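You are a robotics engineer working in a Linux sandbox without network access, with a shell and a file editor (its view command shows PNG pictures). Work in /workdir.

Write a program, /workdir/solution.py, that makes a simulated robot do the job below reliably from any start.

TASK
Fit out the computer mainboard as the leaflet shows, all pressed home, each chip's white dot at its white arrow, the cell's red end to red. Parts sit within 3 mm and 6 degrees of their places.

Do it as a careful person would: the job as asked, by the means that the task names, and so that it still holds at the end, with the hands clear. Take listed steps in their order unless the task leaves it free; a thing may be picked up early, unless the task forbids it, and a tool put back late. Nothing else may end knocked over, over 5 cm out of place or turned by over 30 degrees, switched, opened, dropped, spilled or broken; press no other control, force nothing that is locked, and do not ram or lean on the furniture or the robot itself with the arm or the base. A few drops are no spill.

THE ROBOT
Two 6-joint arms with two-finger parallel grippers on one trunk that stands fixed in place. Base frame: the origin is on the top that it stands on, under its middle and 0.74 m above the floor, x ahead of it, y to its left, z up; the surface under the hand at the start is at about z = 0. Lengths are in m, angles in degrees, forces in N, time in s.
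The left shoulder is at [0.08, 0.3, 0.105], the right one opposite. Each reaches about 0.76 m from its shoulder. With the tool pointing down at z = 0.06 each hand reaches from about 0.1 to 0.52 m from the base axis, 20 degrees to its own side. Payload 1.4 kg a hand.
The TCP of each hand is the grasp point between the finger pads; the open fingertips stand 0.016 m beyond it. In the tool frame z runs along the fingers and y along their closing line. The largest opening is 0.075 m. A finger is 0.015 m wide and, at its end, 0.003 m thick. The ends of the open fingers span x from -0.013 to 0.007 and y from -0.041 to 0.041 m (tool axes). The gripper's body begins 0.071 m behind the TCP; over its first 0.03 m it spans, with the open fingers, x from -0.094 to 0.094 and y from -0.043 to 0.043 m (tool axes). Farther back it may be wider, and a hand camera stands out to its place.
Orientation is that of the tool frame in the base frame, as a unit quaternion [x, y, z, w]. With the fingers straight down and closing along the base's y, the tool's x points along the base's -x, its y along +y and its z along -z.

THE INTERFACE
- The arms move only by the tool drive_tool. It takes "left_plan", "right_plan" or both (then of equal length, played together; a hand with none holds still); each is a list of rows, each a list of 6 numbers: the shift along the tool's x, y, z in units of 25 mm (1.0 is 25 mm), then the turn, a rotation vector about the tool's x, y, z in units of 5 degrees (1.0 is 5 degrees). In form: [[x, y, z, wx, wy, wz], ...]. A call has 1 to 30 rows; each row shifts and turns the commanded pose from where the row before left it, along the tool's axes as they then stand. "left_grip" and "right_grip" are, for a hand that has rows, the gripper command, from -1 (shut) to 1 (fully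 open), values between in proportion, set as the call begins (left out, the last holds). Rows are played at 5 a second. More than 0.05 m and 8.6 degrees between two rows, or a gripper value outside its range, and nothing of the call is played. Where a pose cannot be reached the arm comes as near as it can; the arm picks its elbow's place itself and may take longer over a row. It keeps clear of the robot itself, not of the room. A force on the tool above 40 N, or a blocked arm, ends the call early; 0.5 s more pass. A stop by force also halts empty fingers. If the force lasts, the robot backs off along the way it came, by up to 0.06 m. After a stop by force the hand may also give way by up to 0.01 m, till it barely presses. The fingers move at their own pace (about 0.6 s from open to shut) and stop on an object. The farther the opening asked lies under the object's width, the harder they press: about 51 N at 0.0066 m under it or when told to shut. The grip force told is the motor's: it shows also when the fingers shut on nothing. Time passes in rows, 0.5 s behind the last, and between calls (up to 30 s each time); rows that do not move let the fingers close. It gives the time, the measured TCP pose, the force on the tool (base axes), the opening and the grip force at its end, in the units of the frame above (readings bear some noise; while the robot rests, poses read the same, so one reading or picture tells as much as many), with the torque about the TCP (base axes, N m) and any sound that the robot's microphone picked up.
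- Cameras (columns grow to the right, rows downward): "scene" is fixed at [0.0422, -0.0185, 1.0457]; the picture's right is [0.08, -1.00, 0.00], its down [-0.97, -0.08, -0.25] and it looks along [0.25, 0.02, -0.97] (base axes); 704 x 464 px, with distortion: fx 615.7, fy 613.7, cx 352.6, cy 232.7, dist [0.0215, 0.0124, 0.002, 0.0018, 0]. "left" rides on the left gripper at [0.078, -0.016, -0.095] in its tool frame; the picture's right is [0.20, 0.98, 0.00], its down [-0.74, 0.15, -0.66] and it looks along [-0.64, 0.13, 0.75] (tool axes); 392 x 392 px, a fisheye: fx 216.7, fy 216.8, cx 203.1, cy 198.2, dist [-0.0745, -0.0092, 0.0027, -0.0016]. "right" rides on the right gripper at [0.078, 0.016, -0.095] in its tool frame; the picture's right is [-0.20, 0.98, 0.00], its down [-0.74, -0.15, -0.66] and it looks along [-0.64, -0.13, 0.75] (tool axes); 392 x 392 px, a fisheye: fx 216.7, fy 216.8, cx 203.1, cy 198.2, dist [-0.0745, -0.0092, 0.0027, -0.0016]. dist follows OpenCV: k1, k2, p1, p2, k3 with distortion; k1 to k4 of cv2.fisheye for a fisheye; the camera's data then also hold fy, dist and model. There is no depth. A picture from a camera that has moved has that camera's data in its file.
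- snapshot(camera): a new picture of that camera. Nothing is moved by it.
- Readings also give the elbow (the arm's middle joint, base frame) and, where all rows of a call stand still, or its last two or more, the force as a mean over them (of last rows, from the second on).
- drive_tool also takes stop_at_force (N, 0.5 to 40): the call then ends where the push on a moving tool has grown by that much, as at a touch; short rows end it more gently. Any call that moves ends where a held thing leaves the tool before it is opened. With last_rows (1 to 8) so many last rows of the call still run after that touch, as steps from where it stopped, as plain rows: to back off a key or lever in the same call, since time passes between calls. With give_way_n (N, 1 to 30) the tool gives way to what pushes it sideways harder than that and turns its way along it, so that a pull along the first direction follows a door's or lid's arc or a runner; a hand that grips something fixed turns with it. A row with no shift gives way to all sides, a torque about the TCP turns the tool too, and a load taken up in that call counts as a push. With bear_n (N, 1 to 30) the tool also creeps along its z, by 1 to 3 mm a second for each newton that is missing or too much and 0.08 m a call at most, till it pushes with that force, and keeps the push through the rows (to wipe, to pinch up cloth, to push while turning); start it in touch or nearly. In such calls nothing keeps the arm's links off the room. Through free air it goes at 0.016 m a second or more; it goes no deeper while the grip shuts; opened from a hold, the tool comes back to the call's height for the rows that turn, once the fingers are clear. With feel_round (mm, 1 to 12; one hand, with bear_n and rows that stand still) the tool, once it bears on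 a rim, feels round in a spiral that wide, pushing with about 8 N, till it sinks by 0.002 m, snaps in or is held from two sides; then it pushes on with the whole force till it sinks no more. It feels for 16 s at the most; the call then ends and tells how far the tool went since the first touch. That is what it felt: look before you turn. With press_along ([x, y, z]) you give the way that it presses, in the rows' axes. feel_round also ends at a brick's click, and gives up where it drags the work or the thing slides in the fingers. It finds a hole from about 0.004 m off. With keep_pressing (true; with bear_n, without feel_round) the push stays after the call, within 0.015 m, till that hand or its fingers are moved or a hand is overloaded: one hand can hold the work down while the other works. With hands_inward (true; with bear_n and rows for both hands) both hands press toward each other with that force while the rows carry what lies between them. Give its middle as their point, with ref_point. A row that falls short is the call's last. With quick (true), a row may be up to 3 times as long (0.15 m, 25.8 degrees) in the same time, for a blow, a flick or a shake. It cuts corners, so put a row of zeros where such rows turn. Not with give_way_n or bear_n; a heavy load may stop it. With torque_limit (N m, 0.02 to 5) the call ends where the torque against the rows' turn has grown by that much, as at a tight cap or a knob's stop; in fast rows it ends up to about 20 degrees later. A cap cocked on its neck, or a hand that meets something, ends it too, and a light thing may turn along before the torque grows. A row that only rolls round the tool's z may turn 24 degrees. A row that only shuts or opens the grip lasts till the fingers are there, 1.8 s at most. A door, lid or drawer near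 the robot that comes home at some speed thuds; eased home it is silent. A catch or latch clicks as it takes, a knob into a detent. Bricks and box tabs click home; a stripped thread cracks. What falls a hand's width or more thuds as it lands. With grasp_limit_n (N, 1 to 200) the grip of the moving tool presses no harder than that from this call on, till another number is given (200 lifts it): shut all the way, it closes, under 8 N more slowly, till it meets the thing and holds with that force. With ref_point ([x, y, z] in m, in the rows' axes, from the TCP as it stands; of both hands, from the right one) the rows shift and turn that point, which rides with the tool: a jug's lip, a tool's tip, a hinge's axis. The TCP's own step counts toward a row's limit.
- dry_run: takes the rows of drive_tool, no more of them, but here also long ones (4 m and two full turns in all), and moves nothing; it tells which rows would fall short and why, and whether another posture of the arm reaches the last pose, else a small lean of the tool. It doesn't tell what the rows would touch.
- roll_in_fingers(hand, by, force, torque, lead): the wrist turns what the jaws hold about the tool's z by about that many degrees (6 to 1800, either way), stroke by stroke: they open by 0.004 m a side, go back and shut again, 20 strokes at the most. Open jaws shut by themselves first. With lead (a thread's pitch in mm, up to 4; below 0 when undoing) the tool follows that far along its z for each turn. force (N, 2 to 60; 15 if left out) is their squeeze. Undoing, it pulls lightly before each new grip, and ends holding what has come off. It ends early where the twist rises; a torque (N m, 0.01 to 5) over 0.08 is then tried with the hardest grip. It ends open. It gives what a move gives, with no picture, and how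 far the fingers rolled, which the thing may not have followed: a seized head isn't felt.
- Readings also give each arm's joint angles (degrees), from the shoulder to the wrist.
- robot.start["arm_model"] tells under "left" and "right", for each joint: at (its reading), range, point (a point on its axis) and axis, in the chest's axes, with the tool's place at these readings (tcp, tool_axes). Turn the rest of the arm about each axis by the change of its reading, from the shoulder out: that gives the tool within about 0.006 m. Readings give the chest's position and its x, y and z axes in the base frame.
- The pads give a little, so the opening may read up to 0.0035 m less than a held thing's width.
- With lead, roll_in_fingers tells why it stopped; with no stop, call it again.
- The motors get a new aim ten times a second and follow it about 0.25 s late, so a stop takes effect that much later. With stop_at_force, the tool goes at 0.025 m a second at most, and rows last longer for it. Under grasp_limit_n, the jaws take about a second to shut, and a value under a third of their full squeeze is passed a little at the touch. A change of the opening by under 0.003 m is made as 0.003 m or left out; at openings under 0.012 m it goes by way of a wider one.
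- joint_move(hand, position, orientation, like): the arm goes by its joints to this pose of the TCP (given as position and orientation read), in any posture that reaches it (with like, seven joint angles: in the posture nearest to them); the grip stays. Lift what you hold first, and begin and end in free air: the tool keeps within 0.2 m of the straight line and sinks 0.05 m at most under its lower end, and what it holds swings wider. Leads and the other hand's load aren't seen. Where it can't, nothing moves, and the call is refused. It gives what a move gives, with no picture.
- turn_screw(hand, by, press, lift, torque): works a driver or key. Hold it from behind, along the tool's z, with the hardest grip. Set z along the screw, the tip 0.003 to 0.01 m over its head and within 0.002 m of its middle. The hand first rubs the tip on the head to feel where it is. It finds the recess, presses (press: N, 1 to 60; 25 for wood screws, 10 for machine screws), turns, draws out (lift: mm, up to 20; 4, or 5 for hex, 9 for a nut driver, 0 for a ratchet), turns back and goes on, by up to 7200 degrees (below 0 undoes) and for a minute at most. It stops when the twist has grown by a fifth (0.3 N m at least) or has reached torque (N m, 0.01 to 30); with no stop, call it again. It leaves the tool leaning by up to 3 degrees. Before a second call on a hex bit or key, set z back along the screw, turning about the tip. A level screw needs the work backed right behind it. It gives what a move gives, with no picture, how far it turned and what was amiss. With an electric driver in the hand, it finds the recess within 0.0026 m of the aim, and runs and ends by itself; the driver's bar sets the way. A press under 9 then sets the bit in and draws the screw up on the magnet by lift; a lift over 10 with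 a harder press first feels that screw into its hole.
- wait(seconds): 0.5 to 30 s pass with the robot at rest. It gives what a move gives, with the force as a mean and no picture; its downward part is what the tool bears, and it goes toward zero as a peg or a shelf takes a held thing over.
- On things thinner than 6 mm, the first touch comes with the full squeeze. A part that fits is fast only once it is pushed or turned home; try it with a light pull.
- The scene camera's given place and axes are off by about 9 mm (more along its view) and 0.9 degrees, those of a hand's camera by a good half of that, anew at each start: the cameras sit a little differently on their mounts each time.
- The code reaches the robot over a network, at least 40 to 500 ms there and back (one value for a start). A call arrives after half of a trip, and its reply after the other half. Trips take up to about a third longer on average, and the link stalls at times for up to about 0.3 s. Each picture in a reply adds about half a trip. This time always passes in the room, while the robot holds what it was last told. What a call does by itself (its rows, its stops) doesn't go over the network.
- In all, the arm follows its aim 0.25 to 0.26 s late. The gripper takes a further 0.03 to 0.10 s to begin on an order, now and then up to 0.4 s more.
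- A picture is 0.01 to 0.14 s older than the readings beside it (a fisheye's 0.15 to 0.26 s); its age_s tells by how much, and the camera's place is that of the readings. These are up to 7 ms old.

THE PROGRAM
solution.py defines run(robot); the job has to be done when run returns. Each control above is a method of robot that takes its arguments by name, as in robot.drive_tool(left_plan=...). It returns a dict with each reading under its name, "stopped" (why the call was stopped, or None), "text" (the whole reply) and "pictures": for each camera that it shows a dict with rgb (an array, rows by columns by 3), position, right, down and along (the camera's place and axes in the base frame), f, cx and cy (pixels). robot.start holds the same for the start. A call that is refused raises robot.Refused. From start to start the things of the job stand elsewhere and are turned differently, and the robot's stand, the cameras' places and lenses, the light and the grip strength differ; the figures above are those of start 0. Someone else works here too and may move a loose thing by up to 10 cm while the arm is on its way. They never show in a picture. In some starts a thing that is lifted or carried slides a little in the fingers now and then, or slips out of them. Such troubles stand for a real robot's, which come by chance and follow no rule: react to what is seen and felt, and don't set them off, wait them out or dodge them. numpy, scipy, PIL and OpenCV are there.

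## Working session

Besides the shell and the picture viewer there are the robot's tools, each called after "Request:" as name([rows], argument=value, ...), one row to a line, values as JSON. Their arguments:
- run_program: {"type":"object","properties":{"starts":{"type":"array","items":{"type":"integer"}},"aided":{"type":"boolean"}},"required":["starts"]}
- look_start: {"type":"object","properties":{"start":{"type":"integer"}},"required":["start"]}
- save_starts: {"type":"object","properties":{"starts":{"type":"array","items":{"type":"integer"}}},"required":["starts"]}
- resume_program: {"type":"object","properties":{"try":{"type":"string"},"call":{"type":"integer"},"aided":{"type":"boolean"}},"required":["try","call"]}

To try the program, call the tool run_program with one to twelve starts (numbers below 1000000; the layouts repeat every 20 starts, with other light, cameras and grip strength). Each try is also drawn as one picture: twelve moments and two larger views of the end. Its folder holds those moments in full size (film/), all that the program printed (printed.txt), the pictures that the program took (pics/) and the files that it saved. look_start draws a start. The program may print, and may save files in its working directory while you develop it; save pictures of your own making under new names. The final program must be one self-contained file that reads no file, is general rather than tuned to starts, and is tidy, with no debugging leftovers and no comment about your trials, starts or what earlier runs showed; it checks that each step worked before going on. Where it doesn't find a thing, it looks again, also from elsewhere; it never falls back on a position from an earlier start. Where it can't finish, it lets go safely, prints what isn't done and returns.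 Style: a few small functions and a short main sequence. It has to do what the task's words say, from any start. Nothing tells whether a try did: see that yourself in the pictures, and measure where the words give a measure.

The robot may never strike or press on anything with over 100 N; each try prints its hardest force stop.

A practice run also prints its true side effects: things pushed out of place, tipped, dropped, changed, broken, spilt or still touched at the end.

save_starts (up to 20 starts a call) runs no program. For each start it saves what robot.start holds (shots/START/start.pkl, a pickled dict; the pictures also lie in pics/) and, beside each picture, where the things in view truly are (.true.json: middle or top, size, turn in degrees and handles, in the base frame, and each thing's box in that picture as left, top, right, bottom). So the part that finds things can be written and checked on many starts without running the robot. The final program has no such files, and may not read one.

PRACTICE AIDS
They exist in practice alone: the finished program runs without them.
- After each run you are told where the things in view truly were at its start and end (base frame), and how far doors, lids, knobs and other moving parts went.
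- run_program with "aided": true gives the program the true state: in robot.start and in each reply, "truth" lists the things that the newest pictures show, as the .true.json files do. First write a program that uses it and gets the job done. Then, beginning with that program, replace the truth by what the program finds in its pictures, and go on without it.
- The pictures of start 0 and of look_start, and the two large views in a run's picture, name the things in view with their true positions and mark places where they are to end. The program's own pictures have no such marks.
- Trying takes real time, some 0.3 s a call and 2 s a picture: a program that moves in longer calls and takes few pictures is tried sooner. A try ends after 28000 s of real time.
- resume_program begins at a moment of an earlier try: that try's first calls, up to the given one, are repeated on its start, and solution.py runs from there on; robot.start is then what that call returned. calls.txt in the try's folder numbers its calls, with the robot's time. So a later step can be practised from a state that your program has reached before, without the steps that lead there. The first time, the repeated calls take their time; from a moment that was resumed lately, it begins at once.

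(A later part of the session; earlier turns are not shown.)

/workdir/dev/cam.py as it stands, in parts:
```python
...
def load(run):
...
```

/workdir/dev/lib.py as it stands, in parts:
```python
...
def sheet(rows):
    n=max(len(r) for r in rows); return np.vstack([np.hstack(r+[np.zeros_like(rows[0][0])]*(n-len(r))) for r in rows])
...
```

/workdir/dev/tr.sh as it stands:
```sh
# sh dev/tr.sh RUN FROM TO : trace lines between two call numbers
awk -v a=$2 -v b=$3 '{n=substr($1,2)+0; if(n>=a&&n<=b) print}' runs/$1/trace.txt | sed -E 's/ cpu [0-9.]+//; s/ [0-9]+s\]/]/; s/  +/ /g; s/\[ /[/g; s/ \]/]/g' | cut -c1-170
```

Request:
run_program(starts=[203,205,212,213,214,215,216,217,218,219,222,225], aided=true)

```text
start 203: the program ran to its end; ended at 1075 s after 664 calls; force stops 0; side effects: none; picture: runs/022_start203/film.png
truly, at the start (base frame, m): processor chip middle [0.393, 0.258, 0.024], turned -90.0 degrees; video chip middle [0.323, 0.346, 0.024], turned -90.0 degrees; clock crystal middle [0.253, 0.346, 0.024], turned -90.0 degrees; red-spot program chip middle [0.323, 0.258, 0.024], turned -90.0 degrees; blue-spot program chip middle [0.393, 0.346, 0.024], turned -90.0 degrees; sound chip middle [0.463, 0.258, 0.024], turned -90.0 degrees; port chip middle [0.463, 0.346, 0.024], turned -90.0 degrees; port chip middle [0.253, 0.258, 0.024], turned 90.0 degrees; clock cell middle [0.477, -0.209, 0.027], turned -90.0 degrees; ceramic fuse middle [0.482, -0.294, 0.026], turned -90.0 degrees; modulator can middle [0.451, -0.401, 0.012], turned -131.0 degrees; memory module middle [0.243, -0.229, 0.024], turned -90.0 degrees; memory module middle [0.282, -0.229, 0.024], turned -90.0 degrees; memory module middle [0.321,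 -0.229, 0.024], turned -90.0 degrees; memory module middle [0.36, -0.229, 0.024], turned -90.0 degrees; heat sink middle [0.263, -0.325, 0.021], turned -105.0 degrees
truly, at the end (base frame, m): processor chip middle [0.411, 0.134, 0.033], turned -90.0 degrees; video chip middle [0.411, 0.056, 0.033], turned -90.0 degrees; clock crystal middle [0.411, -0.004, 0.033], turned -90.0 degrees; red-spot program chip middle [0.363, 0.142, 0.033], turned -90.0 degrees; blue-spot program chip middle [0.363, 0.082, 0.033], turned -90.0 degrees; sound chip middle [0.363, 0.022, 0.033], turned -90.0 degrees; port chip middle [0.315, 0.134, 0.033], turned -90.0 degrees; port chip middle [0.315, 0.056, 0.033], turned -90.0 degrees; clock cell middle [0.415, -0.042, 0.038], turned -90.0 degrees; ceramic fuse middle [0.313, 0.003, 0.038], turned -90.0 degrees; modulator can middle [0.421, -0.093, 0.041], turned -90.0 degrees; memory module middle [0.362, -0.069, 0.039], turned -90.0 degrees; memory module middle [0.34, -0.069, 0.039], turned -90.0 degrees; memory module middle [0.296, -0.069, 0.039], turned -90.0 degrees; memory module middle [0.318, -0.069, 0.039], turned -90.0 degrees; heat sink middle [0.411, 0.056, 0.043], turned 90.0 degrees
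cell top press 517
All parts are fitted.
calls 664 looks 99 time 1075 cpu 77 dry 57

start 205: the program ran to its end; ended at 978 s after 646 calls; force stops 0; side effects: none; picture: runs/022_start205/film.png
truly, at the start (base frame, m): processor chip middle [0.393, 0.158, 0.024], turned -90.0 degrees; video chip middle [0.323, 0.246, 0.024], turned -90.0 degrees; clock crystal middle [0.253, 0.246, 0.024], turned -90.0 degrees; red-spot program chip middle [0.323, 0.158, 0.024], turned -90.0 degrees; blue-spot program chip middle [0.393, 0.246, 0.024], turned -90.0 degrees; sound chip middle [0.463, 0.158, 0.024], turned -90.0 degrees; port chip middle [0.463, 0.246, 0.024], turned -90.0 degrees; port chip middle [0.253, 0.158, 0.024], turned 90.0 degrees; clock cell middle [0.477, -0.309, 0.027], turned -90.0 degrees; ceramic fuse middle [0.482, -0.394, 0.026], turned -90.0 degrees; modulator can middle [0.358, -0.438, 0.023], turned 118.0 degrees; memory module middle [0.243, -0.329, 0.024], turned -90.0 degrees; memory module middle [0.282, -0.329, 0.024], turned -90.0 degrees; memory module middle [0.321, -0.329, 0.024], turned -90.0 degrees; memory module middle [0.36, -0.329, 0.024], turned -90.0 degrees; heat sink middle [0.187, -0.409, 0.01], turned -74.0 degrees
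truly, at the end (base frame, m): processor chip middle [0.411, 0.034, 0.033], turned -90.0 degrees; video chip middle [0.411, -0.044, 0.033], turned -91.0 degrees; clock crystal middle [0.411, -0.104, 0.033], turned -91.0 degrees; red-spot program chip middle [0.363, 0.042, 0.033], turned -90.0 degrees; blue-spot program chip middle [0.363, -0.018, 0.033], turned -90.0 degrees; sound chip middle [0.363, -0.078, 0.033], turned -90.0 degrees; port chip middle [0.315, 0.034, 0.033], turned -90.0 degrees; port chip middle [0.315, -0.044, 0.033], turned -90.0 degrees; clock cell middle [0.415, -0.142, 0.039], turned -90.0 degrees; ceramic fuse middle [0.313, -0.097, 0.038], turned -90.0 degrees; modulator can middle [0.421, -0.193, 0.041], turned -90.0 degrees; memory module middle [0.362, -0.169, 0.039], turned -90.0 degrees; memory module middle [0.34, -0.169, 0.039], turned -90.0 degrees; memory module middle [0.318, -0.169, 0.039], turned -90.0 degrees; memory module middle [0.296, -0.169, 0.039], turned -90.0 degrees; heat sink middle [0.411, -0.044, 0.043], turned -90.0 degrees
clock crystal top press 152
left port chip: it lies otherwise than it seemed [303]
All parts are fitted.
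calls 646 looks 96 time 978 cpu 75 dry 50

start 212: the program ran to its end; ended at 1151 s after 642 calls; force stops 0; side effects: none; picture: runs/022_start212/film.png
truly, at the start (base frame, m): processor chip middle [0.393, 0.308, 0.024], turned -90.0 degrees; video chip middle [0.323, 0.396, 0.024], turned -90.0 degrees; clock crystal middle [0.253, 0.396, 0.024], turned -90.0 degrees; red-spot program chip middle [0.323, 0.308, 0.024], turned -90.0 degrees; blue-spot program chip middle [0.393, 0.396, 0.024], turned -90.0 degrees; sound chip middle [0.463, 0.308, 0.024], turned -90.0 degrees; port chip middle [0.463, 0.396, 0.024], turned -90.0 degrees; port chip middle [0.253, 0.308, 0.024], turned 90.0 degrees; clock cell middle [0.477, -0.159, 0.027], turned -90.0 degrees; ceramic fuse middle [0.482, -0.244, 0.026], turned -90.0 degrees; modulator can middle [0.188, -0.053, 0.009], turned -166.0 degrees; memory module middle [0.243, -0.179, 0.024], turned -90.0 degrees; memory module middle [0.282, -0.179, 0.024], turned -90.0 degrees; memory module middle [0.321, -0.179, 0.024], turned -90.0 degrees; memory module middle [0.36, -0.179, 0.024], turned -90.0 degrees; heat sink middle [0.358, -0.303, 0.017], turned 47.0 degrees
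truly, at the end (base frame, m): processor chip middle [0.411, 0.184, 0.033], turned -90.0 degrees; clock crystal middle [0.411, 0.046, 0.033], turned -90.0 degrees; red-spot program chip middle [0.363, 0.192, 0.033], turned -90.0 degrees; blue-spot program chip middle [0.363, 0.132, 0.033], turned -90.0 degrees; sound chip middle [0.363, 0.072, 0.033], turned -90.0 degrees; port chip middle [0.315, 0.184, 0.033], turned -90.0 degrees; port chip middle [0.315, 0.106, 0.033], turned -90.0 degrees; clock cell middle [0.415, 0.008, 0.038], turned -90.0 degrees; ceramic fuse middle [0.313, 0.053, 0.038], turned -90.0 degrees; modulator can middle [0.421, -0.043, 0.041], turned -90.0 degrees; memory module middle [0.362, -0.019, 0.039], turned -90.0 degrees; memory module middle [0.34, -0.019, 0.039], turned -90.0 degrees; memory module middle [0.296, -0.019, 0.039], turned -90.0 degrees; memory module middle [0.318, -0.019, 0.039], turned -90.0 degrees; heat sink middle [0.411, 0.106, 0.043], turned 90.0 degrees; computer mainboard middle [0.363, 0.076, 0.027], turned -90.0 degrees
All parts are fitted.
calls 642 looks 84 time 1150 cpu 60 dry 52

start 213: the program ran to its end; ended at 962 s after 618 calls; force stops 0; side effects: none; picture: runs/022_start213/film.png
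truly, at the start (base frame, m): processor chip middle [0.343, 0.158, 0.024], turned -90.0 degrees; video chip middle [0.273, 0.246, 0.024], turned -90.0 degrees; clock crystal middle [0.203, 0.246, 0.024], turned -90.0 degrees; red-spot program chip middle [0.273, 0.158, 0.024], turned -90.0 degrees; blue-spot program chip middle [0.343, 0.246, 0.024], turned -90.0 degrees; sound chip middle [0.413, 0.158, 0.024], turned -90.0 degrees; port chip middle [0.413, 0.246, 0.024], turned -90.0 degrees; port chip middle [0.203, 0.158, 0.024], turned 90.0 degrees; clock cell middle [0.427, -0.309, 0.027], turned -90.0 degrees; ceramic fuse middle [0.432, -0.394, 0.026], turned -90.0 degrees; modulator can middle [0.299, -0.455, 0.017], turned -51.0 degrees; memory module middle [0.193, -0.329, 0.024], turned -90.0 degrees; memory module middle [0.232, -0.329, 0.024], turned -90.0 degrees; memory module middle [0.271, -0.329, 0.024], turned -90.0 degrees; memory module middle [0.31, -0.329, 0.024], turned -90.0 degrees; heat sink middle [0.355, -0.356, 0.023], turned 151.0 degrees
truly, at the end (base frame, m): processor chip middle [0.361, 0.034, 0.033], turned -90.0 degrees; video chip middle [0.361, -0.044, 0.033], turned -90.0 degrees; clock crystal middle [0.361, -0.104, 0.033], turned -90.0 degrees; red-spot program chip middle [0.313, 0.042, 0.033], turned -90.0 degrees; blue-spot program chip middle [0.313, -0.018, 0.033], turned -90.0 degrees; sound chip middle [0.313, -0.078, 0.033], turned -90.0 degrees; port chip middle [0.265, 0.034, 0.033], turned -90.0 degrees; port chip middle [0.265, -0.044, 0.033], turned -90.0 degrees; clock cell middle [0.365, -0.142, 0.038], turned -90.0 degrees; ceramic fuse middle [0.263, -0.097, 0.038], turned -89.0 degrees; modulator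 can middle [0.371, -0.193, 0.041], turned -89.0 degrees; memory module middle [0.268, -0.169, 0.039], turned -90.0 degrees; memory module middle [0.246, -0.169, 0.039], turned -90.0 degrees; memory module middle [0.312, -0.169, 0.039], turned -90.0 degrees; memory module middle [0.29, -0.169, 0.039], turned -90.0 degrees; heat sink middle [0.361, -0.044, 0.043], turned -90.0 degrees
processor top press 82
All parts are fitted.
calls 618 looks 102 time 962 cpu 81 dry 68

start 214: the program ran to its end; ended at 940 s after 599 calls; force stops 0; side effects: none; picture: runs/022_start214/film.png
truly, at the start (base frame, m): processor chip middle [0.393, 0.258, 0.024], turned -90.0 degrees; video chip middle [0.323, 0.346, 0.024], turned -90.0 degrees; clock crystal middle [0.253, 0.346, 0.024], turned -90.0 degrees; red-spot program chip middle [0.323, 0.258, 0.024], turned -90.0 degrees; blue-spot program chip middle [0.393, 0.346, 0.024], turned -90.0 degrees; sound chip middle [0.463, 0.258, 0.024], turned -90.0 degrees; port chip middle [0.463, 0.346, 0.024], turned -90.0 degrees; port chip middle [0.253, 0.258, 0.024], turned 90.0 degrees; clock cell middle [0.477, -0.209, 0.027], turned -90.0 degrees; ceramic fuse middle [0.482, -0.294, 0.026], turned -90.0 degrees; modulator can middle [0.345, -0.349, 0.019], turned 39.0 degrees; memory module middle [0.243, -0.229, 0.024], turned -90.0 degrees; memory module middle [0.282, -0.229, 0.024], turned -90.0 degrees; memory module middle [0.321, -0.229, 0.024], turned -90.0 degrees; memory module middle [0.36, -0.229, 0.024], turned -90.0 degrees; heat sink middle [0.256, -0.307, 0.023], turned -21.0 degrees
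truly, at the end (base frame, m): processor chip middle [0.411, 0.134, 0.033], turned -90.0 degrees; video chip middle [0.411, 0.056, 0.033], turned -90.0 degrees; clock crystal middle [0.411, -0.004, 0.033], turned -91.0 degrees; red-spot program chip middle [0.363, 0.142, 0.033], turned -90.0 degrees; blue-spot program chip middle [0.363, 0.082, 0.033], turned -90.0 degrees; sound chip middle [0.363, 0.022, 0.033], turned -90.0 degrees; port chip middle [0.315, 0.056, 0.033], turned -91.0 degrees; port chip middle [0.315, 0.134, 0.033], turned -90.0 degrees; clock cell middle [0.415, -0.042, 0.038], turned -90.0 degrees; ceramic fuse middle [0.313, 0.003, 0.038], turned -90.0 degrees; modulator can middle [0.421, -0.093, 0.041], turned -90.0 degrees; memory module middle [0.296, -0.069, 0.039], turned -90.0 degrees; memory module middle [0.34, -0.069, 0.039], turned -90.0 degrees; memory module middle [0.362, -0.069, 0.039], turned -90.0 degrees; memory module middle [0.318, -0.069, 0.039], turned -90.0 degrees; heat sink middle [0.411, 0.056, 0.043], turned -90.0 degrees
All parts are fitted.
calls 599 looks 90 time 940 cpu 68 dry 61

start 215: the program ran to its end; ended at 922 s after 602 calls; force stops 0; side effects: none; picture: runs/022_start215/film.png
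truly, at the start (base frame, m): processor chip middle [0.393, 0.258, 0.024], turned -90.0 degrees; video chip middle [0.323, 0.346, 0.024], turned -90.0 degrees; clock crystal middle [0.253, 0.346, 0.024], turned -90.0 degrees; red-spot program chip middle [0.323, 0.258, 0.024], turned -90.0 degrees; blue-spot program chip middle [0.393, 0.346, 0.024], turned -90.0 degrees; sound chip middle [0.463, 0.258, 0.024], turned -90.0 degrees; port chip middle [0.463, 0.346, 0.024], turned -90.0 degrees; port chip middle [0.253, 0.258, 0.024], turned 90.0 degrees; clock cell middle [0.477, -0.209, 0.027], turned -90.0 degrees; ceramic fuse middle [0.482, -0.294, 0.026], turned -90.0 degrees; modulator can middle [0.337, -0.373, 0.009], turned 116.0 degrees; memory module middle [0.243, -0.229, 0.024], turned -90.0 degrees; memory module middle [0.282, -0.229, 0.024], turned -90.0 degrees; memory module middle [0.321, -0.229, 0.024], turned -90.0 degrees; memory module middle [0.36, -0.229, 0.024], turned -90.0 degrees; heat sink middle [0.532, -0.248, 0.009], turned -102.0 degrees
truly, at the end (base frame, m): processor chip middle [0.411, 0.134, 0.033], turned -90.0 degrees; video chip middle [0.411, 0.056, 0.033], turned -90.0 degrees; clock crystal middle [0.411, -0.004, 0.033], turned -90.0 degrees; red-spot program chip middle [0.363, 0.142, 0.033], turned -90.0 degrees; blue-spot program chip middle [0.363, 0.082, 0.033], turned -90.0 degrees; sound chip middle [0.363, 0.022, 0.033], turned -90.0 degrees; port chip middle [0.315, 0.056, 0.033], turned -90.0 degrees; port chip middle [0.315, 0.134, 0.033], turned -90.0 degrees; clock cell middle [0.415, -0.042, 0.038], turned -90.0 degrees; ceramic fuse middle [0.313, 0.003, 0.038], turned -91.0 degrees; modulator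 can middle [0.421, -0.093, 0.041], turned -90.0 degrees; memory module middle [0.34, -0.069, 0.039], turned -90.0 degrees; memory module middle [0.362, -0.069, 0.039], turned -90.0 degrees; memory module middle [0.318, -0.069, 0.039], turned -90.0 degrees; memory module middle [0.296, -0.069, 0.039], turned -90.0 degrees; heat sink middle [0.411, 0.056, 0.043], turned -90.0 degrees
All parts are fitted.
calls 602 looks 83 time 922 cpu 64 dry 56

start 216: the program ran to its end; ended at 828 s after 607 calls; force stops 0; side effects: none; picture: runs/022_start216/film.png
truly, at the start (base frame, m): processor chip middle [0.393, 0.258, 0.024], turned -90.0 degrees; video chip middle [0.323, 0.346, 0.024], turned -90.0 degrees; clock crystal middle [0.253, 0.346, 0.024], turned -90.0 degrees; red-spot program chip middle [0.323, 0.258, 0.024], turned -90.0 degrees; blue-spot program chip middle [0.393, 0.346, 0.024], turned -90.0 degrees; sound chip middle [0.463, 0.258, 0.024], turned -90.0 degrees; port chip middle [0.463, 0.346, 0.024], turned -90.0 degrees; port chip middle [0.253, 0.258, 0.024], turned 90.0 degrees; clock cell middle [0.477, -0.209, 0.027], turned -90.0 degrees; ceramic fuse middle [0.482, -0.294, 0.026], turned -90.0 degrees; modulator can middle [0.279, -0.323, 0.023], turned 123.0 degrees; memory module middle [0.243, -0.229, 0.024], turned -90.0 degrees; memory module middle [0.282, -0.229, 0.024], turned -90.0 degrees; memory module middle [0.321, -0.229, 0.024], turned -90.0 degrees; memory module middle [0.36, -0.229, 0.024], turned -90.0 degrees; heat sink middle [0.501, -0.353, 0.017], turned 61.0 degrees
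truly, at the end (base frame, m): processor chip middle [0.411, 0.134, 0.033], turned -90.0 degrees; video chip middle [0.411, 0.056, 0.033], turned -90.0 degrees; clock crystal middle [0.411, -0.004, 0.033], turned -90.0 degrees; red-spot program chip middle [0.363, 0.142, 0.033], turned -90.0 degrees; blue-spot program chip middle [0.363, 0.082, 0.033], turned -90.0 degrees; sound chip middle [0.363, 0.022, 0.033], turned -90.0 degrees; port chip middle [0.315, 0.056, 0.033], turned -90.0 degrees; port chip middle [0.315, 0.134, 0.033], turned -90.0 degrees; clock cell middle [0.415, -0.042, 0.038], turned -90.0 degrees; ceramic fuse middle [0.313, 0.003, 0.038], turned -90.0 degrees; modulator can middle [0.421, -0.093, 0.041], turned -90.0 degrees; memory module middle [0.318, -0.069, 0.039], turned -90.0 degrees; memory module middle [0.362, -0.069, 0.039], turned -90.0 degrees; memory module middle [0.296, -0.069, 0.039], turned -90.0 degrees; memory module middle [0.34, -0.069, 0.039], turned -90.0 degrees; heat sink middle [0.411, 0.056, 0.043], turned 90.0 degrees
processor top press 69
right port chip top press 272
left port chip: it slipped out of the fingers [311]
All parts are fitted.
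calls 607 looks 93 time 828 cpu 66 dry 59

start 217: the program ran to its end; ended at 1086 s after 731 calls; force stops 0; side effects: none; picture: runs/022_start217/film.png
truly, at the start (base frame, m): processor chip middle [0.343, 0.258, 0.024], turned -90.0 degrees; video chip middle [0.273, 0.346, 0.024], turned -90.0 degrees; clock crystal middle [0.203, 0.346, 0.024], turned -90.0 degrees; red-spot program chip middle [0.273, 0.258, 0.024], turned -90.0 degrees; blue-spot program chip middle [0.343, 0.346, 0.024], turned -90.0 degrees; sound chip middle [0.413, 0.258, 0.024], turned -90.0 degrees; port chip middle [0.413, 0.346, 0.024], turned -90.0 degrees; port chip middle [0.203, 0.258, 0.024], turned 90.0 degrees; clock cell middle [0.427, -0.209, 0.027], turned -90.0 degrees; ceramic fuse middle [0.432, -0.294, 0.026], turned -90.0 degrees; modulator can middle [0.352, -0.363, 0.018], turned 2.0 degrees; memory module middle [0.193, -0.229, 0.024], turned -90.0 degrees; memory module middle [0.232, -0.229, 0.024], turned -90.0 degrees; memory module middle [0.271, -0.229, 0.024], turned -90.0 degrees; memory module middle [0.31, -0.229, 0.024], turned -90.0 degrees; heat sink middle [0.368, -0.209, 0.023], turned -90.0 degrees
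truly, at the end (base frame, m): processor chip middle [0.361, 0.134, 0.033], turned -90.0 degrees; video chip middle [0.361, 0.056, 0.033], turned -90.0 degrees; clock crystal middle [0.361, -0.004, 0.033], turned -90.0 degrees; red-spot program chip middle [0.313, 0.142, 0.033], turned -90.0 degrees; blue-spot program chip middle [0.313, 0.082, 0.033], turned -90.0 degrees; sound chip middle [0.313, 0.022, 0.033], turned -90.0 degrees; port chip middle [0.265, 0.134, 0.033], turned -90.0 degrees; port chip middle [0.265, 0.056, 0.033], turned -90.0 degrees; clock cell middle [0.365, -0.042, 0.038], turned -90.0 degrees; ceramic fuse middle [0.263, 0.003, 0.038], turned -90.0 degrees; modulator can middle [0.371, -0.093, 0.041], turned -90.0 degrees; memory module middle [0.268, -0.069, 0.039], turned -90.0 degrees; memory module middle [0.312, -0.068, 0.039], turned -90.0 degrees; memory module middle [0.29, -0.069, 0.039], turned -90.0 degrees; memory module middle [0.246, -0.068, 0.039], turned -90.0 degrees; heat sink middle [0.361, 0.056, 0.043], turned -90.0 degrees
All parts are fitted.
calls 731 looks 110 time 1086 cpu 119 dry 84

start 218: the program ran to its end; ended at 854 s after 657 calls; force stops 0; side effects: none; picture: runs/022_start218/film.png
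truly, at the start (base frame, m): processor chip middle [0.393, 0.258, 0.024], turned -90.0 degrees; video chip middle [0.323, 0.346, 0.024], turned -90.0 degrees; clock crystal middle [0.253, 0.346, 0.024], turned -90.0 degrees; red-spot program chip middle [0.323, 0.258, 0.024], turned -90.0 degrees; blue-spot program chip middle [0.393, 0.346, 0.024], turned -90.0 degrees; sound chip middle [0.463, 0.258, 0.024], turned -90.0 degrees; port chip middle [0.463, 0.346, 0.024], turned -90.0 degrees; port chip middle [0.253, 0.258, 0.024], turned 90.0 degrees; clock cell middle [0.477, -0.209, 0.027], turned -90.0 degrees; ceramic fuse middle [0.482, -0.294, 0.026], turned -90.0 degrees; modulator can middle [0.305, -0.317, 0.023], turned 87.0 degrees; memory module middle [0.243, -0.229, 0.024], turned -90.0 degrees; memory module middle [0.282, -0.229, 0.024], turned -90.0 degrees; memory module middle [0.321, -0.229, 0.024], turned -90.0 degrees; memory module middle [0.36, -0.229, 0.024], turned -90.0 degrees; heat sink middle [0.517, -0.354, 0.009], turned 45.0 degrees
truly, at the end (base frame, m): processor chip middle [0.411, 0.134, 0.033], turned -90.0 degrees; video chip middle [0.411, 0.056, 0.033], turned -90.0 degrees; clock crystal middle [0.411, -0.004, 0.033], turned -90.0 degrees; red-spot program chip middle [0.363, 0.142, 0.033], turned -89.0 degrees; blue-spot program chip middle [0.363, 0.082, 0.033], turned -90.0 degrees; sound chip middle [0.363, 0.022, 0.033], turned -90.0 degrees; port chip middle [0.315, 0.134, 0.033], turned -90.0 degrees; port chip middle [0.315, 0.056, 0.033], turned -90.0 degrees; clock cell middle [0.415, -0.042, 0.038], turned -90.0 degrees; ceramic fuse middle [0.313, 0.003, 0.038], turned -91.0 degrees; modulator can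 middle [0.421, -0.093, 0.041], turned -90.0 degrees; memory module middle [0.34, -0.069, 0.039], turned -90.0 degrees; memory module middle [0.362, -0.069, 0.039], turned -90.0 degrees; memory module middle [0.318, -0.069, 0.039], turned -90.0 degrees; memory module middle [0.296, -0.069, 0.039], turned -90.0 degrees; heat sink middle [0.411, 0.056, 0.043], turned 90.0 degrees
All parts are fitted.
calls 657 looks 83 time 854 cpu 58 dry 56

start 219: the program ran to its end; ended at 909 s after 656 calls; force stops 0; side effects: none; picture: runs/022_start219/film.png
truly, at the start (base frame, m): processor chip middle [0.393, 0.258, 0.024], turned -90.0 degrees; video chip middle [0.323, 0.346, 0.024], turned -90.0 degrees; clock crystal middle [0.253, 0.346, 0.024], turned -90.0 degrees; red-spot program chip middle [0.323, 0.258, 0.024], turned -90.0 degrees; blue-spot program chip middle [0.393, 0.346, 0.024], turned -90.0 degrees; sound chip middle [0.463, 0.258, 0.024], turned -90.0 degrees; port chip middle [0.463, 0.346, 0.024], turned -90.0 degrees; port chip middle [0.253, 0.258, 0.024], turned 90.0 degrees; clock cell middle [0.477, -0.209, 0.027], turned -90.0 degrees; ceramic fuse middle [0.482, -0.294, 0.026], turned -90.0 degrees; modulator can middle [0.364, -0.347, 0.021], turned -129.0 degrees; memory module middle [0.243, -0.229, 0.024], turned -90.0 degrees; memory module middle [0.282, -0.229, 0.024], turned -90.0 degrees; memory module middle [0.321, -0.229, 0.024], turned -90.0 degrees; memory module middle [0.36, -0.229, 0.024], turned -90.0 degrees; heat sink middle [0.458, -0.364, 0.016], turned 57.0 degrees
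truly, at the end (base frame, m): processor chip middle [0.411, 0.134, 0.033], turned -90.0 degrees; video chip middle [0.411, 0.056, 0.033], turned -90.0 degrees; clock crystal middle [0.411, -0.004, 0.033], turned -90.0 degrees; red-spot program chip middle [0.363, 0.142, 0.033], turned -90.0 degrees; blue-spot program chip middle [0.363, 0.082, 0.033], turned -90.0 degrees; sound chip middle [0.363, 0.022, 0.033], turned -90.0 degrees; port chip middle [0.315, 0.134, 0.033], turned -90.0 degrees; port chip middle [0.315, 0.056, 0.033], turned -90.0 degrees; clock cell middle [0.415, -0.042, 0.038], turned -90.0 degrees; ceramic fuse middle [0.313, 0.003, 0.038], turned -90.0 degrees; modulator can middle [0.421, -0.093, 0.041], turned -90.0 degrees; memory module middle [0.34, -0.069, 0.039], turned -90.0 degrees; memory module middle [0.362, -0.069, 0.039], turned -90.0 degrees; memory module middle [0.318, -0.069, 0.039], turned -90.0 degrees; memory module middle [0.296, -0.069, 0.039], turned -90.0 degrees; heat sink middle [0.411, 0.056, 0.043], turned -90.0 degrees
clock crystal top press 171
All parts are fitted.
calls 656 looks 96 time 909 cpu 71 dry 49

start 222: the program ran to its end; ended at 1089 s after 651 calls; force stops 0; side effects: none; picture: runs/022_start222/film.png
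truly, at the start (base frame, m): processor chip middle [0.393, 0.158, 0.024], turned -90.0 degrees; video chip middle [0.323, 0.246, 0.024], turned -90.0 degrees; clock crystal middle [0.253, 0.246, 0.024], turned -90.0 degrees; red-spot program chip middle [0.323, 0.158, 0.024], turned -90.0 degrees; blue-spot program chip middle [0.393, 0.246, 0.024], turned -90.0 degrees; sound chip middle [0.463, 0.158, 0.024], turned -90.0 degrees; port chip middle [0.463, 0.246, 0.024], turned -90.0 degrees; port chip middle [0.253, 0.158, 0.024], turned 90.0 degrees; clock cell middle [0.477, -0.309, 0.027], turned -90.0 degrees; ceramic fuse middle [0.482, -0.394, 0.026], turned -90.0 degrees; modulator can middle [0.291, -0.436, 0.023], turned -39.0 degrees; memory module middle [0.243, -0.329, 0.024], turned -90.0 degrees; memory module middle [0.282, -0.329, 0.024], turned -90.0 degrees; memory module middle [0.321, -0.329, 0.024], turned -90.0 degrees; memory module middle [0.36, -0.329, 0.024], turned -90.0 degrees; heat sink middle [0.395, -0.457, 0.016], turned -93.0 degrees
truly, at the end (base frame, m): processor chip middle [0.411, 0.034, 0.033], turned -90.0 degrees; video chip middle [0.411, -0.044, 0.033], turned -90.0 degrees; clock crystal middle [0.411, -0.104, 0.033], turned -90.0 degrees; red-spot program chip middle [0.363, 0.042, 0.033], turned -90.0 degrees; blue-spot program chip middle [0.363, -0.018, 0.033], turned -90.0 degrees; sound chip middle [0.363, -0.078, 0.033], turned -90.0 degrees; port chip middle [0.315, 0.034, 0.033], turned -90.0 degrees; port chip middle [0.315, -0.044, 0.033], turned -90.0 degrees; clock cell middle [0.415, -0.142, 0.038], turned -90.0 degrees; ceramic fuse middle [0.313, -0.097, 0.038], turned -91.0 degrees; modulator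 can middle [0.421, -0.193, 0.041], turned -90.0 degrees; memory module middle [0.296, -0.168, 0.039], turned -90.0 degrees; memory module middle [0.34, -0.168, 0.039], turned -90.0 degrees; memory module middle [0.318, -0.169, 0.039], turned -90.0 degrees; memory module middle [0.362, -0.168, 0.039], turned -90.0 degrees; heat sink middle [0.411, -0.044, 0.043], turned 90.0 degrees
clock crystal top press 132
sound chip top press 271
All parts are fitted.
calls 651 looks 88 time 1088 cpu 60 dry 42

start 225: the program ran to its end; ended at 941 s after 703 calls; force stops 0; side effects: none; picture: runs/022_start225/film.png
truly, at the start (base frame, m): processor chip middle [0.393, 0.158, 0.024], turned -90.0 degrees; video chip middle [0.323, 0.246, 0.024], turned -90.0 degrees; clock crystal middle [0.253, 0.246, 0.024], turned -90.0 degrees; red-spot program chip middle [0.323, 0.158, 0.024], turned -90.0 degrees; blue-spot program chip middle [0.393, 0.246, 0.024], turned -90.0 degrees; sound chip middle [0.463, 0.158, 0.024], turned -90.0 degrees; port chip middle [0.463, 0.246, 0.024], turned -90.0 degrees; port chip middle [0.253, 0.158, 0.024], turned 90.0 degrees; clock cell middle [0.477, -0.309, 0.027], turned -90.0 degrees; modulator can middle [0.358, -0.438, 0.023], turned 118.0 degrees; memory module middle [0.243, -0.329, 0.024], turned -90.0 degrees; memory module middle [0.282, -0.329, 0.024], turned -90.0 degrees; memory module middle [0.321, -0.329, 0.024], turned -90.0 degrees; memory module middle [0.36, -0.329, 0.024], turned -90.0 degrees; heat sink middle [0.187, -0.409, 0.01], turned -74.0 degrees; monitor plug middle [0.351, 0.403, 0.006], turned -90.0 degrees
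truly, at the end (base frame, m): processor chip middle [0.411, 0.034, 0.033], turned -90.0 degrees; video chip middle [0.411, -0.044, 0.033], turned -90.0 degrees; clock crystal middle [0.411, -0.104, 0.033], turned -90.0 degrees; red-spot program chip middle [0.363, 0.042, 0.033], turned -90.0 degrees; blue-spot program chip middle [0.363, -0.018, 0.033], turned -90.0 degrees; sound chip middle [0.363, -0.078, 0.033], turned -91.0 degrees; port chip middle [0.315, -0.044, 0.033], turned -90.0 degrees; port chip middle [0.315, 0.034, 0.033], turned -90.0 degrees; clock cell middle [0.415, -0.142, 0.038], turned -90.0 degrees; ceramic fuse middle [0.313, -0.097, 0.038], turned -90.0 degrees; modulator can middle [0.421, -0.193, 0.041], turned -90.0 degrees; memory module middle [0.34, -0.169, 0.039], turned -90.0 degrees; memory module middle [0.362, -0.169, 0.039], turned -90.0 degrees; memory module middle [0.318, -0.169, 0.039], turned -90.0 degrees; memory module middle [0.296, -0.17, 0.039], turned -90.0 degrees; heat sink middle [0.411, -0.044, 0.043], turned -90.0 degrees
All parts are fitted.
calls 703 looks 91 time 941 cpu 69 dry 55
```

```bash
cd /workdir && ls runs/021_start205/pics | grep png | sed -n '1,4p;40,44p' && python - <<'EOF'
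import glob, json, re
calls = {int(l.split()[0]): float(l.split()[1]) for l in open('runs/021_start205/calls.txt')}
snaps = [int(l.split()[0]) for l in open('runs/021_start205/calls.txt') if 'snapshot' in l]
fs = sorted(glob.glob('runs/021_start205/pics/*.json')); print(len(fs), len(snaps)); print(list(json.load(open(fs[10])).keys()))
out = []
for f in fs[20:100]:
    d = json.load(open(f)); out.append('%s(%.0f %.0f %.0f)' % (f.split('/')[-1][:5], *[1000 * x for x in d['position']]))
print(' '.join(out))
EOF
```

```text
000_left.png
000_right.png
000_scene.png
003_left.png
1067_right.png
1082_right.png
1085_right.png
1105_right.png
1107_right.png
153 150
['position', 'right', 'down', 'along', 'f', 'cx', 'cy', 'fy', 'dist', 'model', 'age_s']
043_r(310 -311 207) 045_r(356 -461 200) 048_r(388 -330 184) 051_l(343 198 192) 054_l(263 228 191) 057_l(205 210 194) 060_l(371 234 168) 062_l(374 233 150) 084_l(388 106 153) 087_l(388 107 152) 1000_(203 -409 163) 1002_(206 -408 145) 1009_(278 -250 163) 1013_(280 -249 156) 1024_(462 -478 166) 1026_(462 -478 149) 1041_(294 -177 158) 1045_(297 -177 149) 1065_(398 -297 176) 1067_(399 -297 158) 1082_(337 -128 179) 1085_(338 -130 168) 1105_(366 -374 191) 1107_(302 -399 186) 1109_(291 -466 181) 1115_(415 -430 193) 1117_(416 -431 173) 1129_(336 -180 169) 112_l(303 345 154) 1132_(338 -179 166) 1147_(215 -352 178) 114_l(304 344 134) 1150_(148 -358 173) 1153_(122 -416 170) 1161_(66 -432 80) 1163_(66 -429 62) 1172_(234 -180 185) 1183_(190 -128 193) 1185_(181 -193 186) 1188_(234 -234 182) 1197_(211 -238 164) 1199_(211 -237 145) 1207_(396 -127 159) 1208_(396 -127 159) 122_l(389 51 137) 124_l(389 49 134) 141_l(388 48 126) 145_l(387 42 145) 158_l(237 369 122) 160_l(236 370 104) 171_l(388 7 113) 174_l(389 6 110) 186_l(390 2 100) 188_l(389 6 104) 193_l(388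 7 108) 208_l(390 3 100) 211_l(229 28 142) 225_l(292 182 182) 228_l(235 142 180) 230_l(243 74 180) 234_r(356 27 142) 236_r(354 29 126) 255_r(322 -91 152) 259_r(322 -92 143) 273_l(301 237 171) 275_l(300 236 155) 311_l(342 116 156) 315_l(339 118 150) 364_l(366 328 164) 366_l(367 328 146) 387_l(340 54 155) 391_l(339 56 146) 413_l(340 57 142) 415_l(341 55 154) 418_l(340 57 145) 443_l(339 57 142) 445_l(340 56 152) 449_l(340 57 146) 469_l(340 55 143) 471_l(342 55 154)
```

```bash
cd /workdir && cat > dev/sheet2.py <<'EOF'
import sys, glob, cv2, numpy as np
run, lo, hi = sys.argv[1], int(sys.argv[2]), int(sys.argv[3]); every = int(sys.argv[4]) if len(sys.argv) > 4 else 1
fs = sorted((int(f.split('/')[-1].split('_')[0]), f) for f in glob.glob(f'runs/{run}/pics/*.png'))
fs = [(n, f) for n, f in fs if lo <= n <= hi][::every][:20]
tiles = []
for n, f in fs:
    im = cv2.imread(f)[110:290, 110:290]; im = cv2.resize(im, (300, 300), interpolation=cv2.INTER_CUBIC)
    im = np.uint8(255 * (im / 255) ** 0.7); cv2.putText(im, str(n), (4, 18), 0, 0.6, (0, 255, 255), 2); tiles.append(im)
while len(tiles) % 5: tiles.append(np.zeros_like(tiles[0]))
cv2.imwrite('tmp/sheet.png', np.vstack([np.hstack(tiles[i:i + 5]) for i in range(0, len(tiles), 5)])); print([n for n, _ in fs])
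EOF
python dev/sheet2.py 021_start205 360 760 2; ls runs/021_start205/pics | grep png | sort -n | awk -F_ '$1>360 && $1<800 {printf "%s ", $1}'
```

```text
[364, 387, 413, 418, 445, 469, 476, 519, 543, 549, 598, 626, 630, 670, 687, 691, 712, 723, 727, 744]
364 366 387 391 413 415 418 443 445 449 469 471 476 517 519 523 543 545 549 596 598 602 626 628 630 668 670 674 687 689 691 709 712 721 723 725 727 729 744 748 773 775 788 793 
```

View /workdir/tmp/sheet.png

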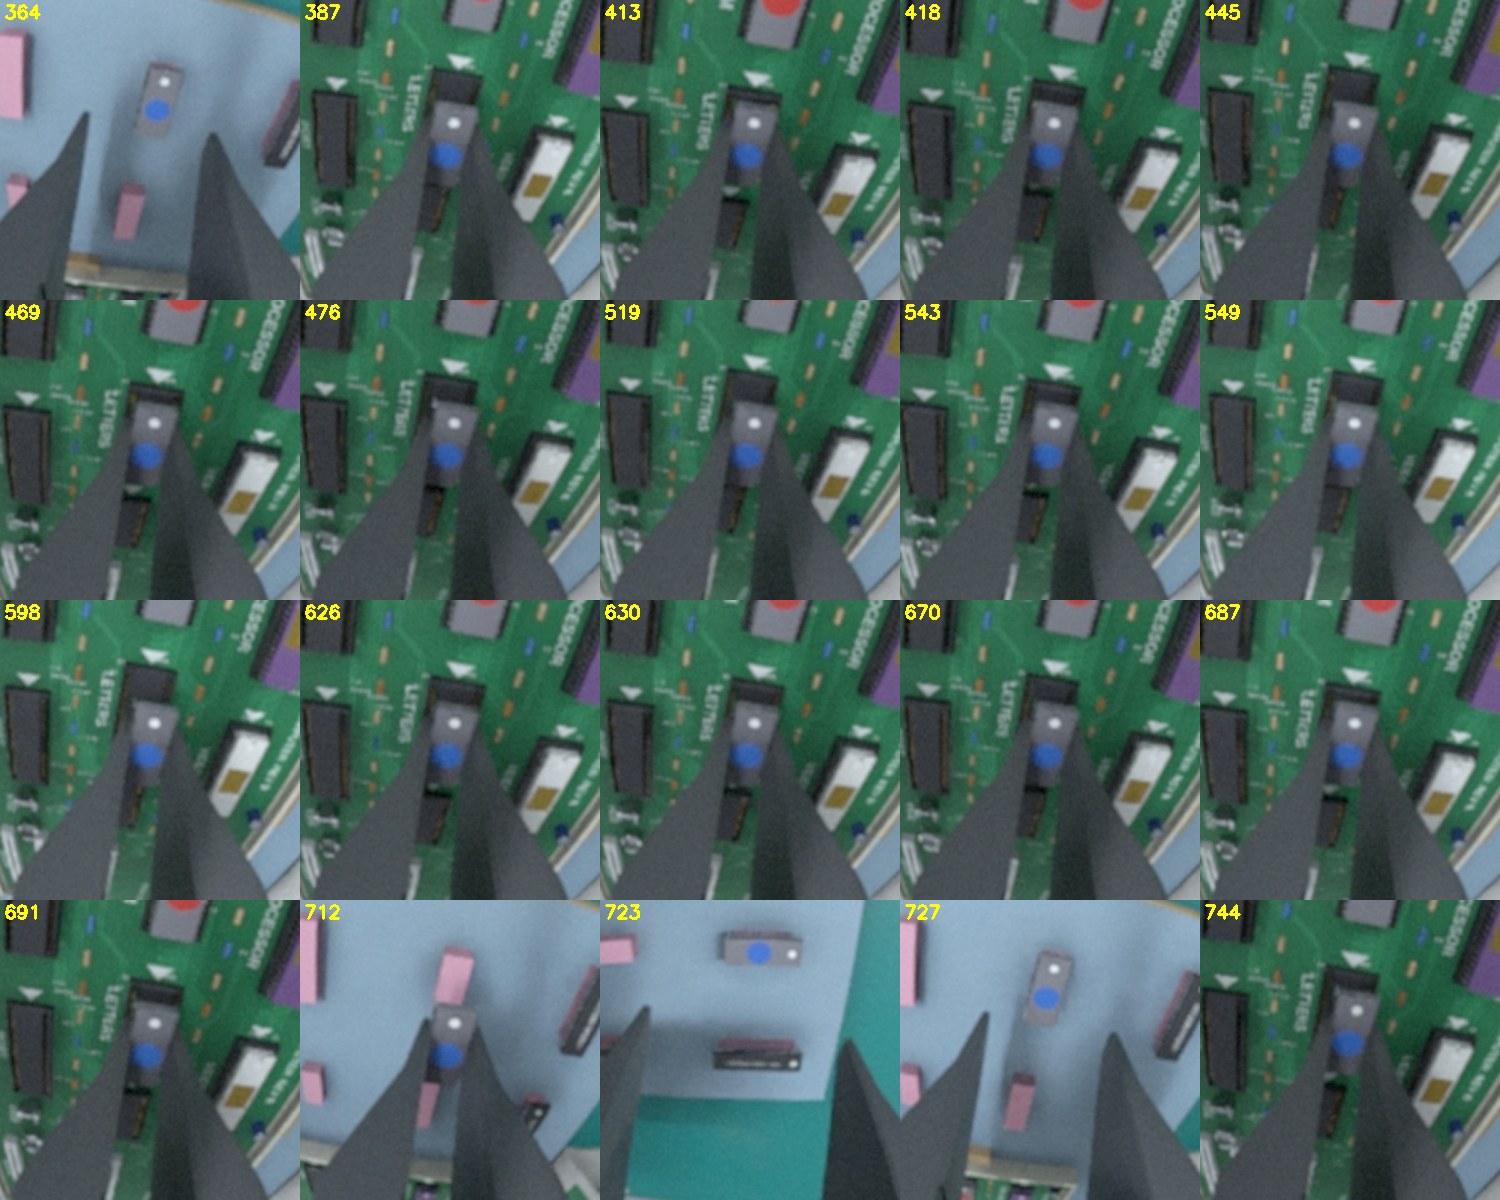

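```bash
cd /workdir && ls -d runs/01[3-9]_* runs/02* | wc -l; for f in runs/01[3-9]_*/printed.txt runs/02*/printed.txt; do if grep -q "slipped" $f; then echo "$(echo $f | cut -d/ -f2): $(grep -v "^calls\|top press" $f | cut -c1-70 | head -5 | tr '\n' ';')"; fi; done | cut -c1-300; echo; for f in runs/01[3-9]_*/printed.txt runs/02*/printed.txt; do if ! grep -q "All parts are fitted" $f; then echo "$(echo $f | cut -d/ -f2): $(grep -v "^calls\|top press" $f | cut -c1-70 | sed -n '1,2p;$p' | tr '\n' ';')"; fi; done | cut -c1-260
```

```text
116
016_start62: left port chip: it slipped out of the fingers [380];left port chip: it is not to be seen where a hand can take it [497];left port chip no plan 877;left port chip: it is not to be seen where a hand can take it [879];Not fitted: left port chip;
017_start96: left port chip: it slipped out of the fingers [288];All parts are fitted.;
022_start216: left port chip: it slipped out of the fingers [311];All parts are fitted.;

014_start22: clock crystal: the left arm was stopped (stopped in row 9 (left hand):;right port chip: it does not snap in [374];Not fitted: memory module 1;
014_start23: cell: the right arm was stopped (stopped in row 6 (right hand): the fo;cell: no way to take hold of it [570];Not fitted: cell;
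015_start45: heat sink: no way to take hold of it [547];heat sink: no way to take hold of it [547];Not fitted: heat sink;
016_start62: left port chip: it slipped out of the fingers [380];left port chip: it is not to be seen where a hand can take it [497];Not fitted: left port chip;
018_start85: heat sink: the right arm was stopped (stopped in row 22 (right hand): ;heat sink: the right arm was stopped (stopped in row 5 (right hand): t;Not fitted: heat sink;
019_start120: KNOCK memory module 3 at 621;shaken True;;
019_start121: modulator: it no longer lies where it was seen [594];KNOCK cell at 690;;
019_start122: clock crystal: out of the left arm's reach [147];KNOCK memory module 3 at 679;;
019_start133: memory module 4 no plan 479;memory module 4 no plan 488;Not fitted: memory module 4;
019_start137: KNOCK cell at 651;shaken True;;
019_start85: sound chip: the left arm was stopped (out of reach) [262];sound chip: it does not go into its socket [682];;
```

```bash
cd /workdir && sh dev/tr.sh 022_start216 290 340 | cut -c1-170 | head -48; echo; grep -A14 "===== left port chip" runs/017_start96/trace.txt | head -18 | cut -c1-170;  echo; grep -A22 "===== left port chip" runs/016_start62/trace.txt | head -24 | cut -c1-170
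```

```text
[296] PLAN left port chip left from (-110.0 232.3 28.8 yaw 180 tilt 0) to (-48.0 108.0 37.0 yaw -0 tilt 0) w 16 slant 0/0 yaw -90 tip -3.9
[296] travel bare z 76 133 76 lift 0
[299] look 46 l [-111. 229. 77.] corr [0.1 -0.5 -0.2 0. 0. 0.2] fit 0.71 
[299] recheck [-0.12 -0.24 -0. 0. -0. 0.23] ['1.00/36', '1.00/36'] q [0.27]
[301] look 47 l [-113. 230. 57.] corr [-0.2 -0.1 -0.1 0. 0. -0.1] fit 0.70 
[301] recheck [0.01 0.06 0. 0. -0. -0.18] ['1.00/28', '1.00/28'] q [0.58]
[303] settle n=2 [0.06 0.96 -1.26 0.03 0.27 0.25]
[305] settle n=2 [-0.3 -0.09 0.21 -0.22 0.03 -0.23]
[307] picked o 14.8
[307] travel load z 74 135 85 lift 0
[310] TEXT stopped in row 3 (left hand): the held thing left the tool; the commanded pose is now the measured one
[311] TROUBLE it slipped out of the fingers
[311] ===== left port chip
[311] travel bare z 79 117 117 lift 0
[313] look 48 l [-48. 96. 117.] corr [-0. -0.2 0.3 0. -0.1 0.1] fit 0.72 
[313] travel bare z 117 117 117 lift 0
[315] look 49 l [-41. 98. 117.] corr [0.3 -0. -0.3 0.1 -0.2 -0.2] fit 0.72 
[315] travel bare z 117 118 118 lift 0
[317] look 50 l [-38. 111. 117.] corr [-0.2 0.2 0. -0.1 -0.1 -0.] fit 0.75 
[317] lying left port chip (-49.3 106.0 40.2 yaw -178 tilt 112) q -0.05
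[317] measured q -0.45 0.22/19 (-48.8 102.5 49.6 yaw 0 tilt 0)
[317] measured q -0.06 0.39/3 (-49.2 105.7 40.1 yaw -178 tilt 112)
[317] measured q -0.13 0.33/20 (-48.9 107.9 36.3 yaw -178 tilt 1)
[317] measured q -0.08 0.43/9 (-49.7 106.0 40.0 yaw -177 tilt 90)
[317] measured q -0.11 0.48/10 (-51.1 108.2 35.9 yaw 179 tilt 180)
[317] measured q -0.09 0.00/0 (-57.2 107.7 40.0 yaw 177 tilt 90)
[317] measured q -0.10 0.94/70 (-48.0 108.1 35.9 yaw 0 tilt 0)
[317] measured q -0.12 0.93/70 (-48.1 108.1 35.9 yaw 0 tilt 0)
[317] measured q -0.12 0.93/70 (-48.1 108.1 35.9 yaw 0 tilt 0)
[317] measured q -0.12 0.94/70 (-48.1 108.2 35.9 yaw 0 tilt 0)
[317] inspect True 0.94/70 (-48.1 108.2 35.9 yaw 0 tilt 0)
[317] PLAN left port chip left from (-48.1 108.2 39.9 yaw 0 tilt 0) to (-48.0 108.0 37.0 yaw -0 tilt 0) w 16 slant 0/0 yaw -90 tip -3.9
[317] travel bare z 117 117 87 lift 0
[319] look 51 l [-47. 110. 88.] corr [-0.3 0. 0.1 0.2 0.1 0.1] fit 0.74 
[319] recheck [0.02 0.56 -0. 0. 0. -0.02] ['1.00/27', '1.00/27'] q [-0.1]
[321] look 52 l [-47. 109. 73.] corr [-0.2 0.3 0. 0.1 -0. 0.] fit 0.75 
[321] recheck [-0.12 0.07 -0. 0. 0. 0.01] ['1.00/27', '1.00/27'] q [-0.09]
[322] settle n=1 [-0.32 0.66 -1.22 -0.01 -0.13 0.06]
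[323] settle n=1 [0.53 0.15 0.32 -0.09 -0.37 0.06]
[325] picked o 14.8
[325] travel load z 84 84 84 lift 0
[328] look 53 l [-48. 109. 67.] corr [-0.2 -0.4 0.1 -0.1 0.1 -0.1] fit 0.74 
[328] in hand [0.21 0.15 0.05 0. -0.05 0.08] ['1.00/17', '1.00/17', '1.00/17'] o 14.8
[330] settle n=2 [0.13 0.94 -1.46 -0.15 -0. 0.07]
[331] look 54 l [-48. 109. 55.] corr [-0.1 -0.3 -0.4 -0. -0. -0.1] fit 0.77 
[331] in hand [0.07 0.05 0.04 0. 0.08 0.04] ['0.76/18', '0.76/18', '0.92/22'] o 14.8
[332] settle n=1 [0.25 -0.33 0.66 -0. 0.07 -0.15]
[336] settle n=3 [-0.25 0.06 -0.93 0.16 0.07 0.02]

[276 456s] ===== left port chip
[277 456s] PLAN left port chip left from (100.0 320.3 28.8 yaw -0 tilt 0) to (-48.0 108.0 37.0 yaw -0 tilt 0) w 16 slant 0/0 yaw -90 tip -3.9 cpu 0.1
[279 461s]   look 48 l [ 99. 318.  76.] corr [-0.5 -0.  -0.4 -0.1  0.1 -0.2] fit 0.75  cpu 0.1
[279 461s]   recheck [ 0.27  0.47 -0.   -0.    0.   -0.12] ['1.00/34', '1.00/34'] q [0.59]
[281 464s]   look 49 l [100. 318.  59.] corr [-0.  -0.2 -0.  -0.  -0.1  0. ] fit 0.77  cpu 0.1
[281 464s]   recheck [ 0.01  0.06  0.   -0.    0.    0.03] ['1.00/34', '1.00/35'] q [0.64]
[282 466s]   settle n=1 [ 0.71  0.9  -1.04  0.03  0.07  0.06]
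[283 467s]   settle n=1 [-0.51  0.74  0.18  0.04  0.23  0.1 ]
[285 471s]  picked o 14.9
[287 476s]    TEXT stopped in row 3 (left hand): the held thing left the tool; the commanded pose is now the measured one
[288 478s] TROUBLE it slipped out of the fingers
[288 478s] ===== left port chip
[290 480s]   look 50 l [-48.  95. 115.] corr [ 0.3 -0.1  0.6 -0.  -0.   0. ] fit 0.77  cpu 0.2
[292 484s]   look 51 l [-39.  99. 116.] corr [-0.4 -0.2 -0.   0.   0.1 -0. ] fit 0.71  cpu 0.2
[294 489s]   look 52 l [-37. 112. 114.] corr [-0.3  0.3 -0.2  0.  -0.  -0. ] fit 0.77  cpu 0.1
[294 489s]   lying left port chip (-49.3 104.3 40.3 yaw -175 tilt 110) q -0.05 cpu 0.7
[294 489s]   measured q -0.28 0.29/25 (-50.6 102.6 45.8 yaw 1 tilt 1)
[294 489s]   measured q -0.08 0.47/6 (-50.8 104.7 40.3 yaw -176 tilt 110)

[345 490s] ===== left port chip
[345 490s] PLAN left port chip left from (100.0 320.3 28.8 yaw -0 tilt 0) to (-48.0 108.0 37.0 yaw -0 tilt 0) w 16 slant 0/0 yaw -90 tip -4.2 cpu 0.2
[348 498s]   look 52 l [ 99. 328.  79.] corr [ 0.7  0.5  0.5 -0.3 -0.2 -0.1] fit 0.75  cpu 0.2
[348 498s]   recheck [ 0.17  0.38  0.   -0.    0.   -0.23] ['1.00/35', '1.00/35'] q [0.59]
[350 500s]   look 53 l [ 99. 326.  60.] corr [ 0.1  0.1 -0.1  0.1  0.   0.1] fit 0.73  cpu 0.2
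[350 500s]   recheck [-0.01  0.04  0.   -0.    0.   -0.06] ['1.00/35', '1.00/35'] q [0.62]
[353 504s]   settle n=3 [-2.19  1.44 -0.37  0.64  0.34 -0.43]
[365 519s]   settle n=12 [-0.39  1.34  1.08  0.56 -0.23 -0.01]
[367 522s]  picked o 13.7
[370 526s]   look 54 l [-51. 113.  61.] corr [-0.  -0.8  0.4  0.1 -0.1 -0.1] fit 0.75  cpu 0.2
[370 526s]   in hand [-0.04  0.4  -0.23 -0.02  0.03  0.2 ] ['0.77/20', '1.00/21'] o 13.7
[372 529s]   settle n=2 [ 0.03 -0.51 -0.87  0.08 -0.08 -0.03]
[373 529s]   look 55 l [-48. 109.  58.] corr [-0.1  0.6 -0.5  0.   0.2  0.1] fit 0.76  cpu 0.2
[373 529s]   in hand [ 0.03  0.18 -0.08 -0.01 -0.06  0.06] ['0.94/20', '0.94/20'] o 13.7
[378 536s]   settle n=5 [ 0.43  0.19  0.33 -0.13  0.07 -0.02]
[379 537s]    TEXT stopped in row 3 (left hand): the held thing left the tool; the commanded pose is now the measured one
[380 538s] TROUBLE it slipped out of the fingers
[380 538s] ===== left port chip
[382 543s]   look 56 l [-34. 108. 117.] corr [ 0.9  0.9  0.2  0.  -0.3  0. ] fit 0.76  cpu 0.2
[382 543s]   lying left port chip (43.8 48.0 42.2 yaw 59 tilt 60) q 0.10 cpu 0.5
[384 545s]   look 57 l [-19. 126. 117.] corr [ 0.1  0.1 -0.1 -0.  -0.   0. ] fit 0.78  cpu 0.2
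[384 545s]   lying left port chip (48.0 230.0 45.0 yaw 41 tilt 81) q 0.00 cpu 0.4
[387 552s]   look 58 r [-18.   5. 121.] corr [-1.  -0.   0.9 -0.2  0.   0.2] fit 0.76  cpu 0.2
[387 552s]   lying left port chip (-55.8 24.9 56.3 yaw -16 tilt 107) q -0.02 cpu 0.4
```

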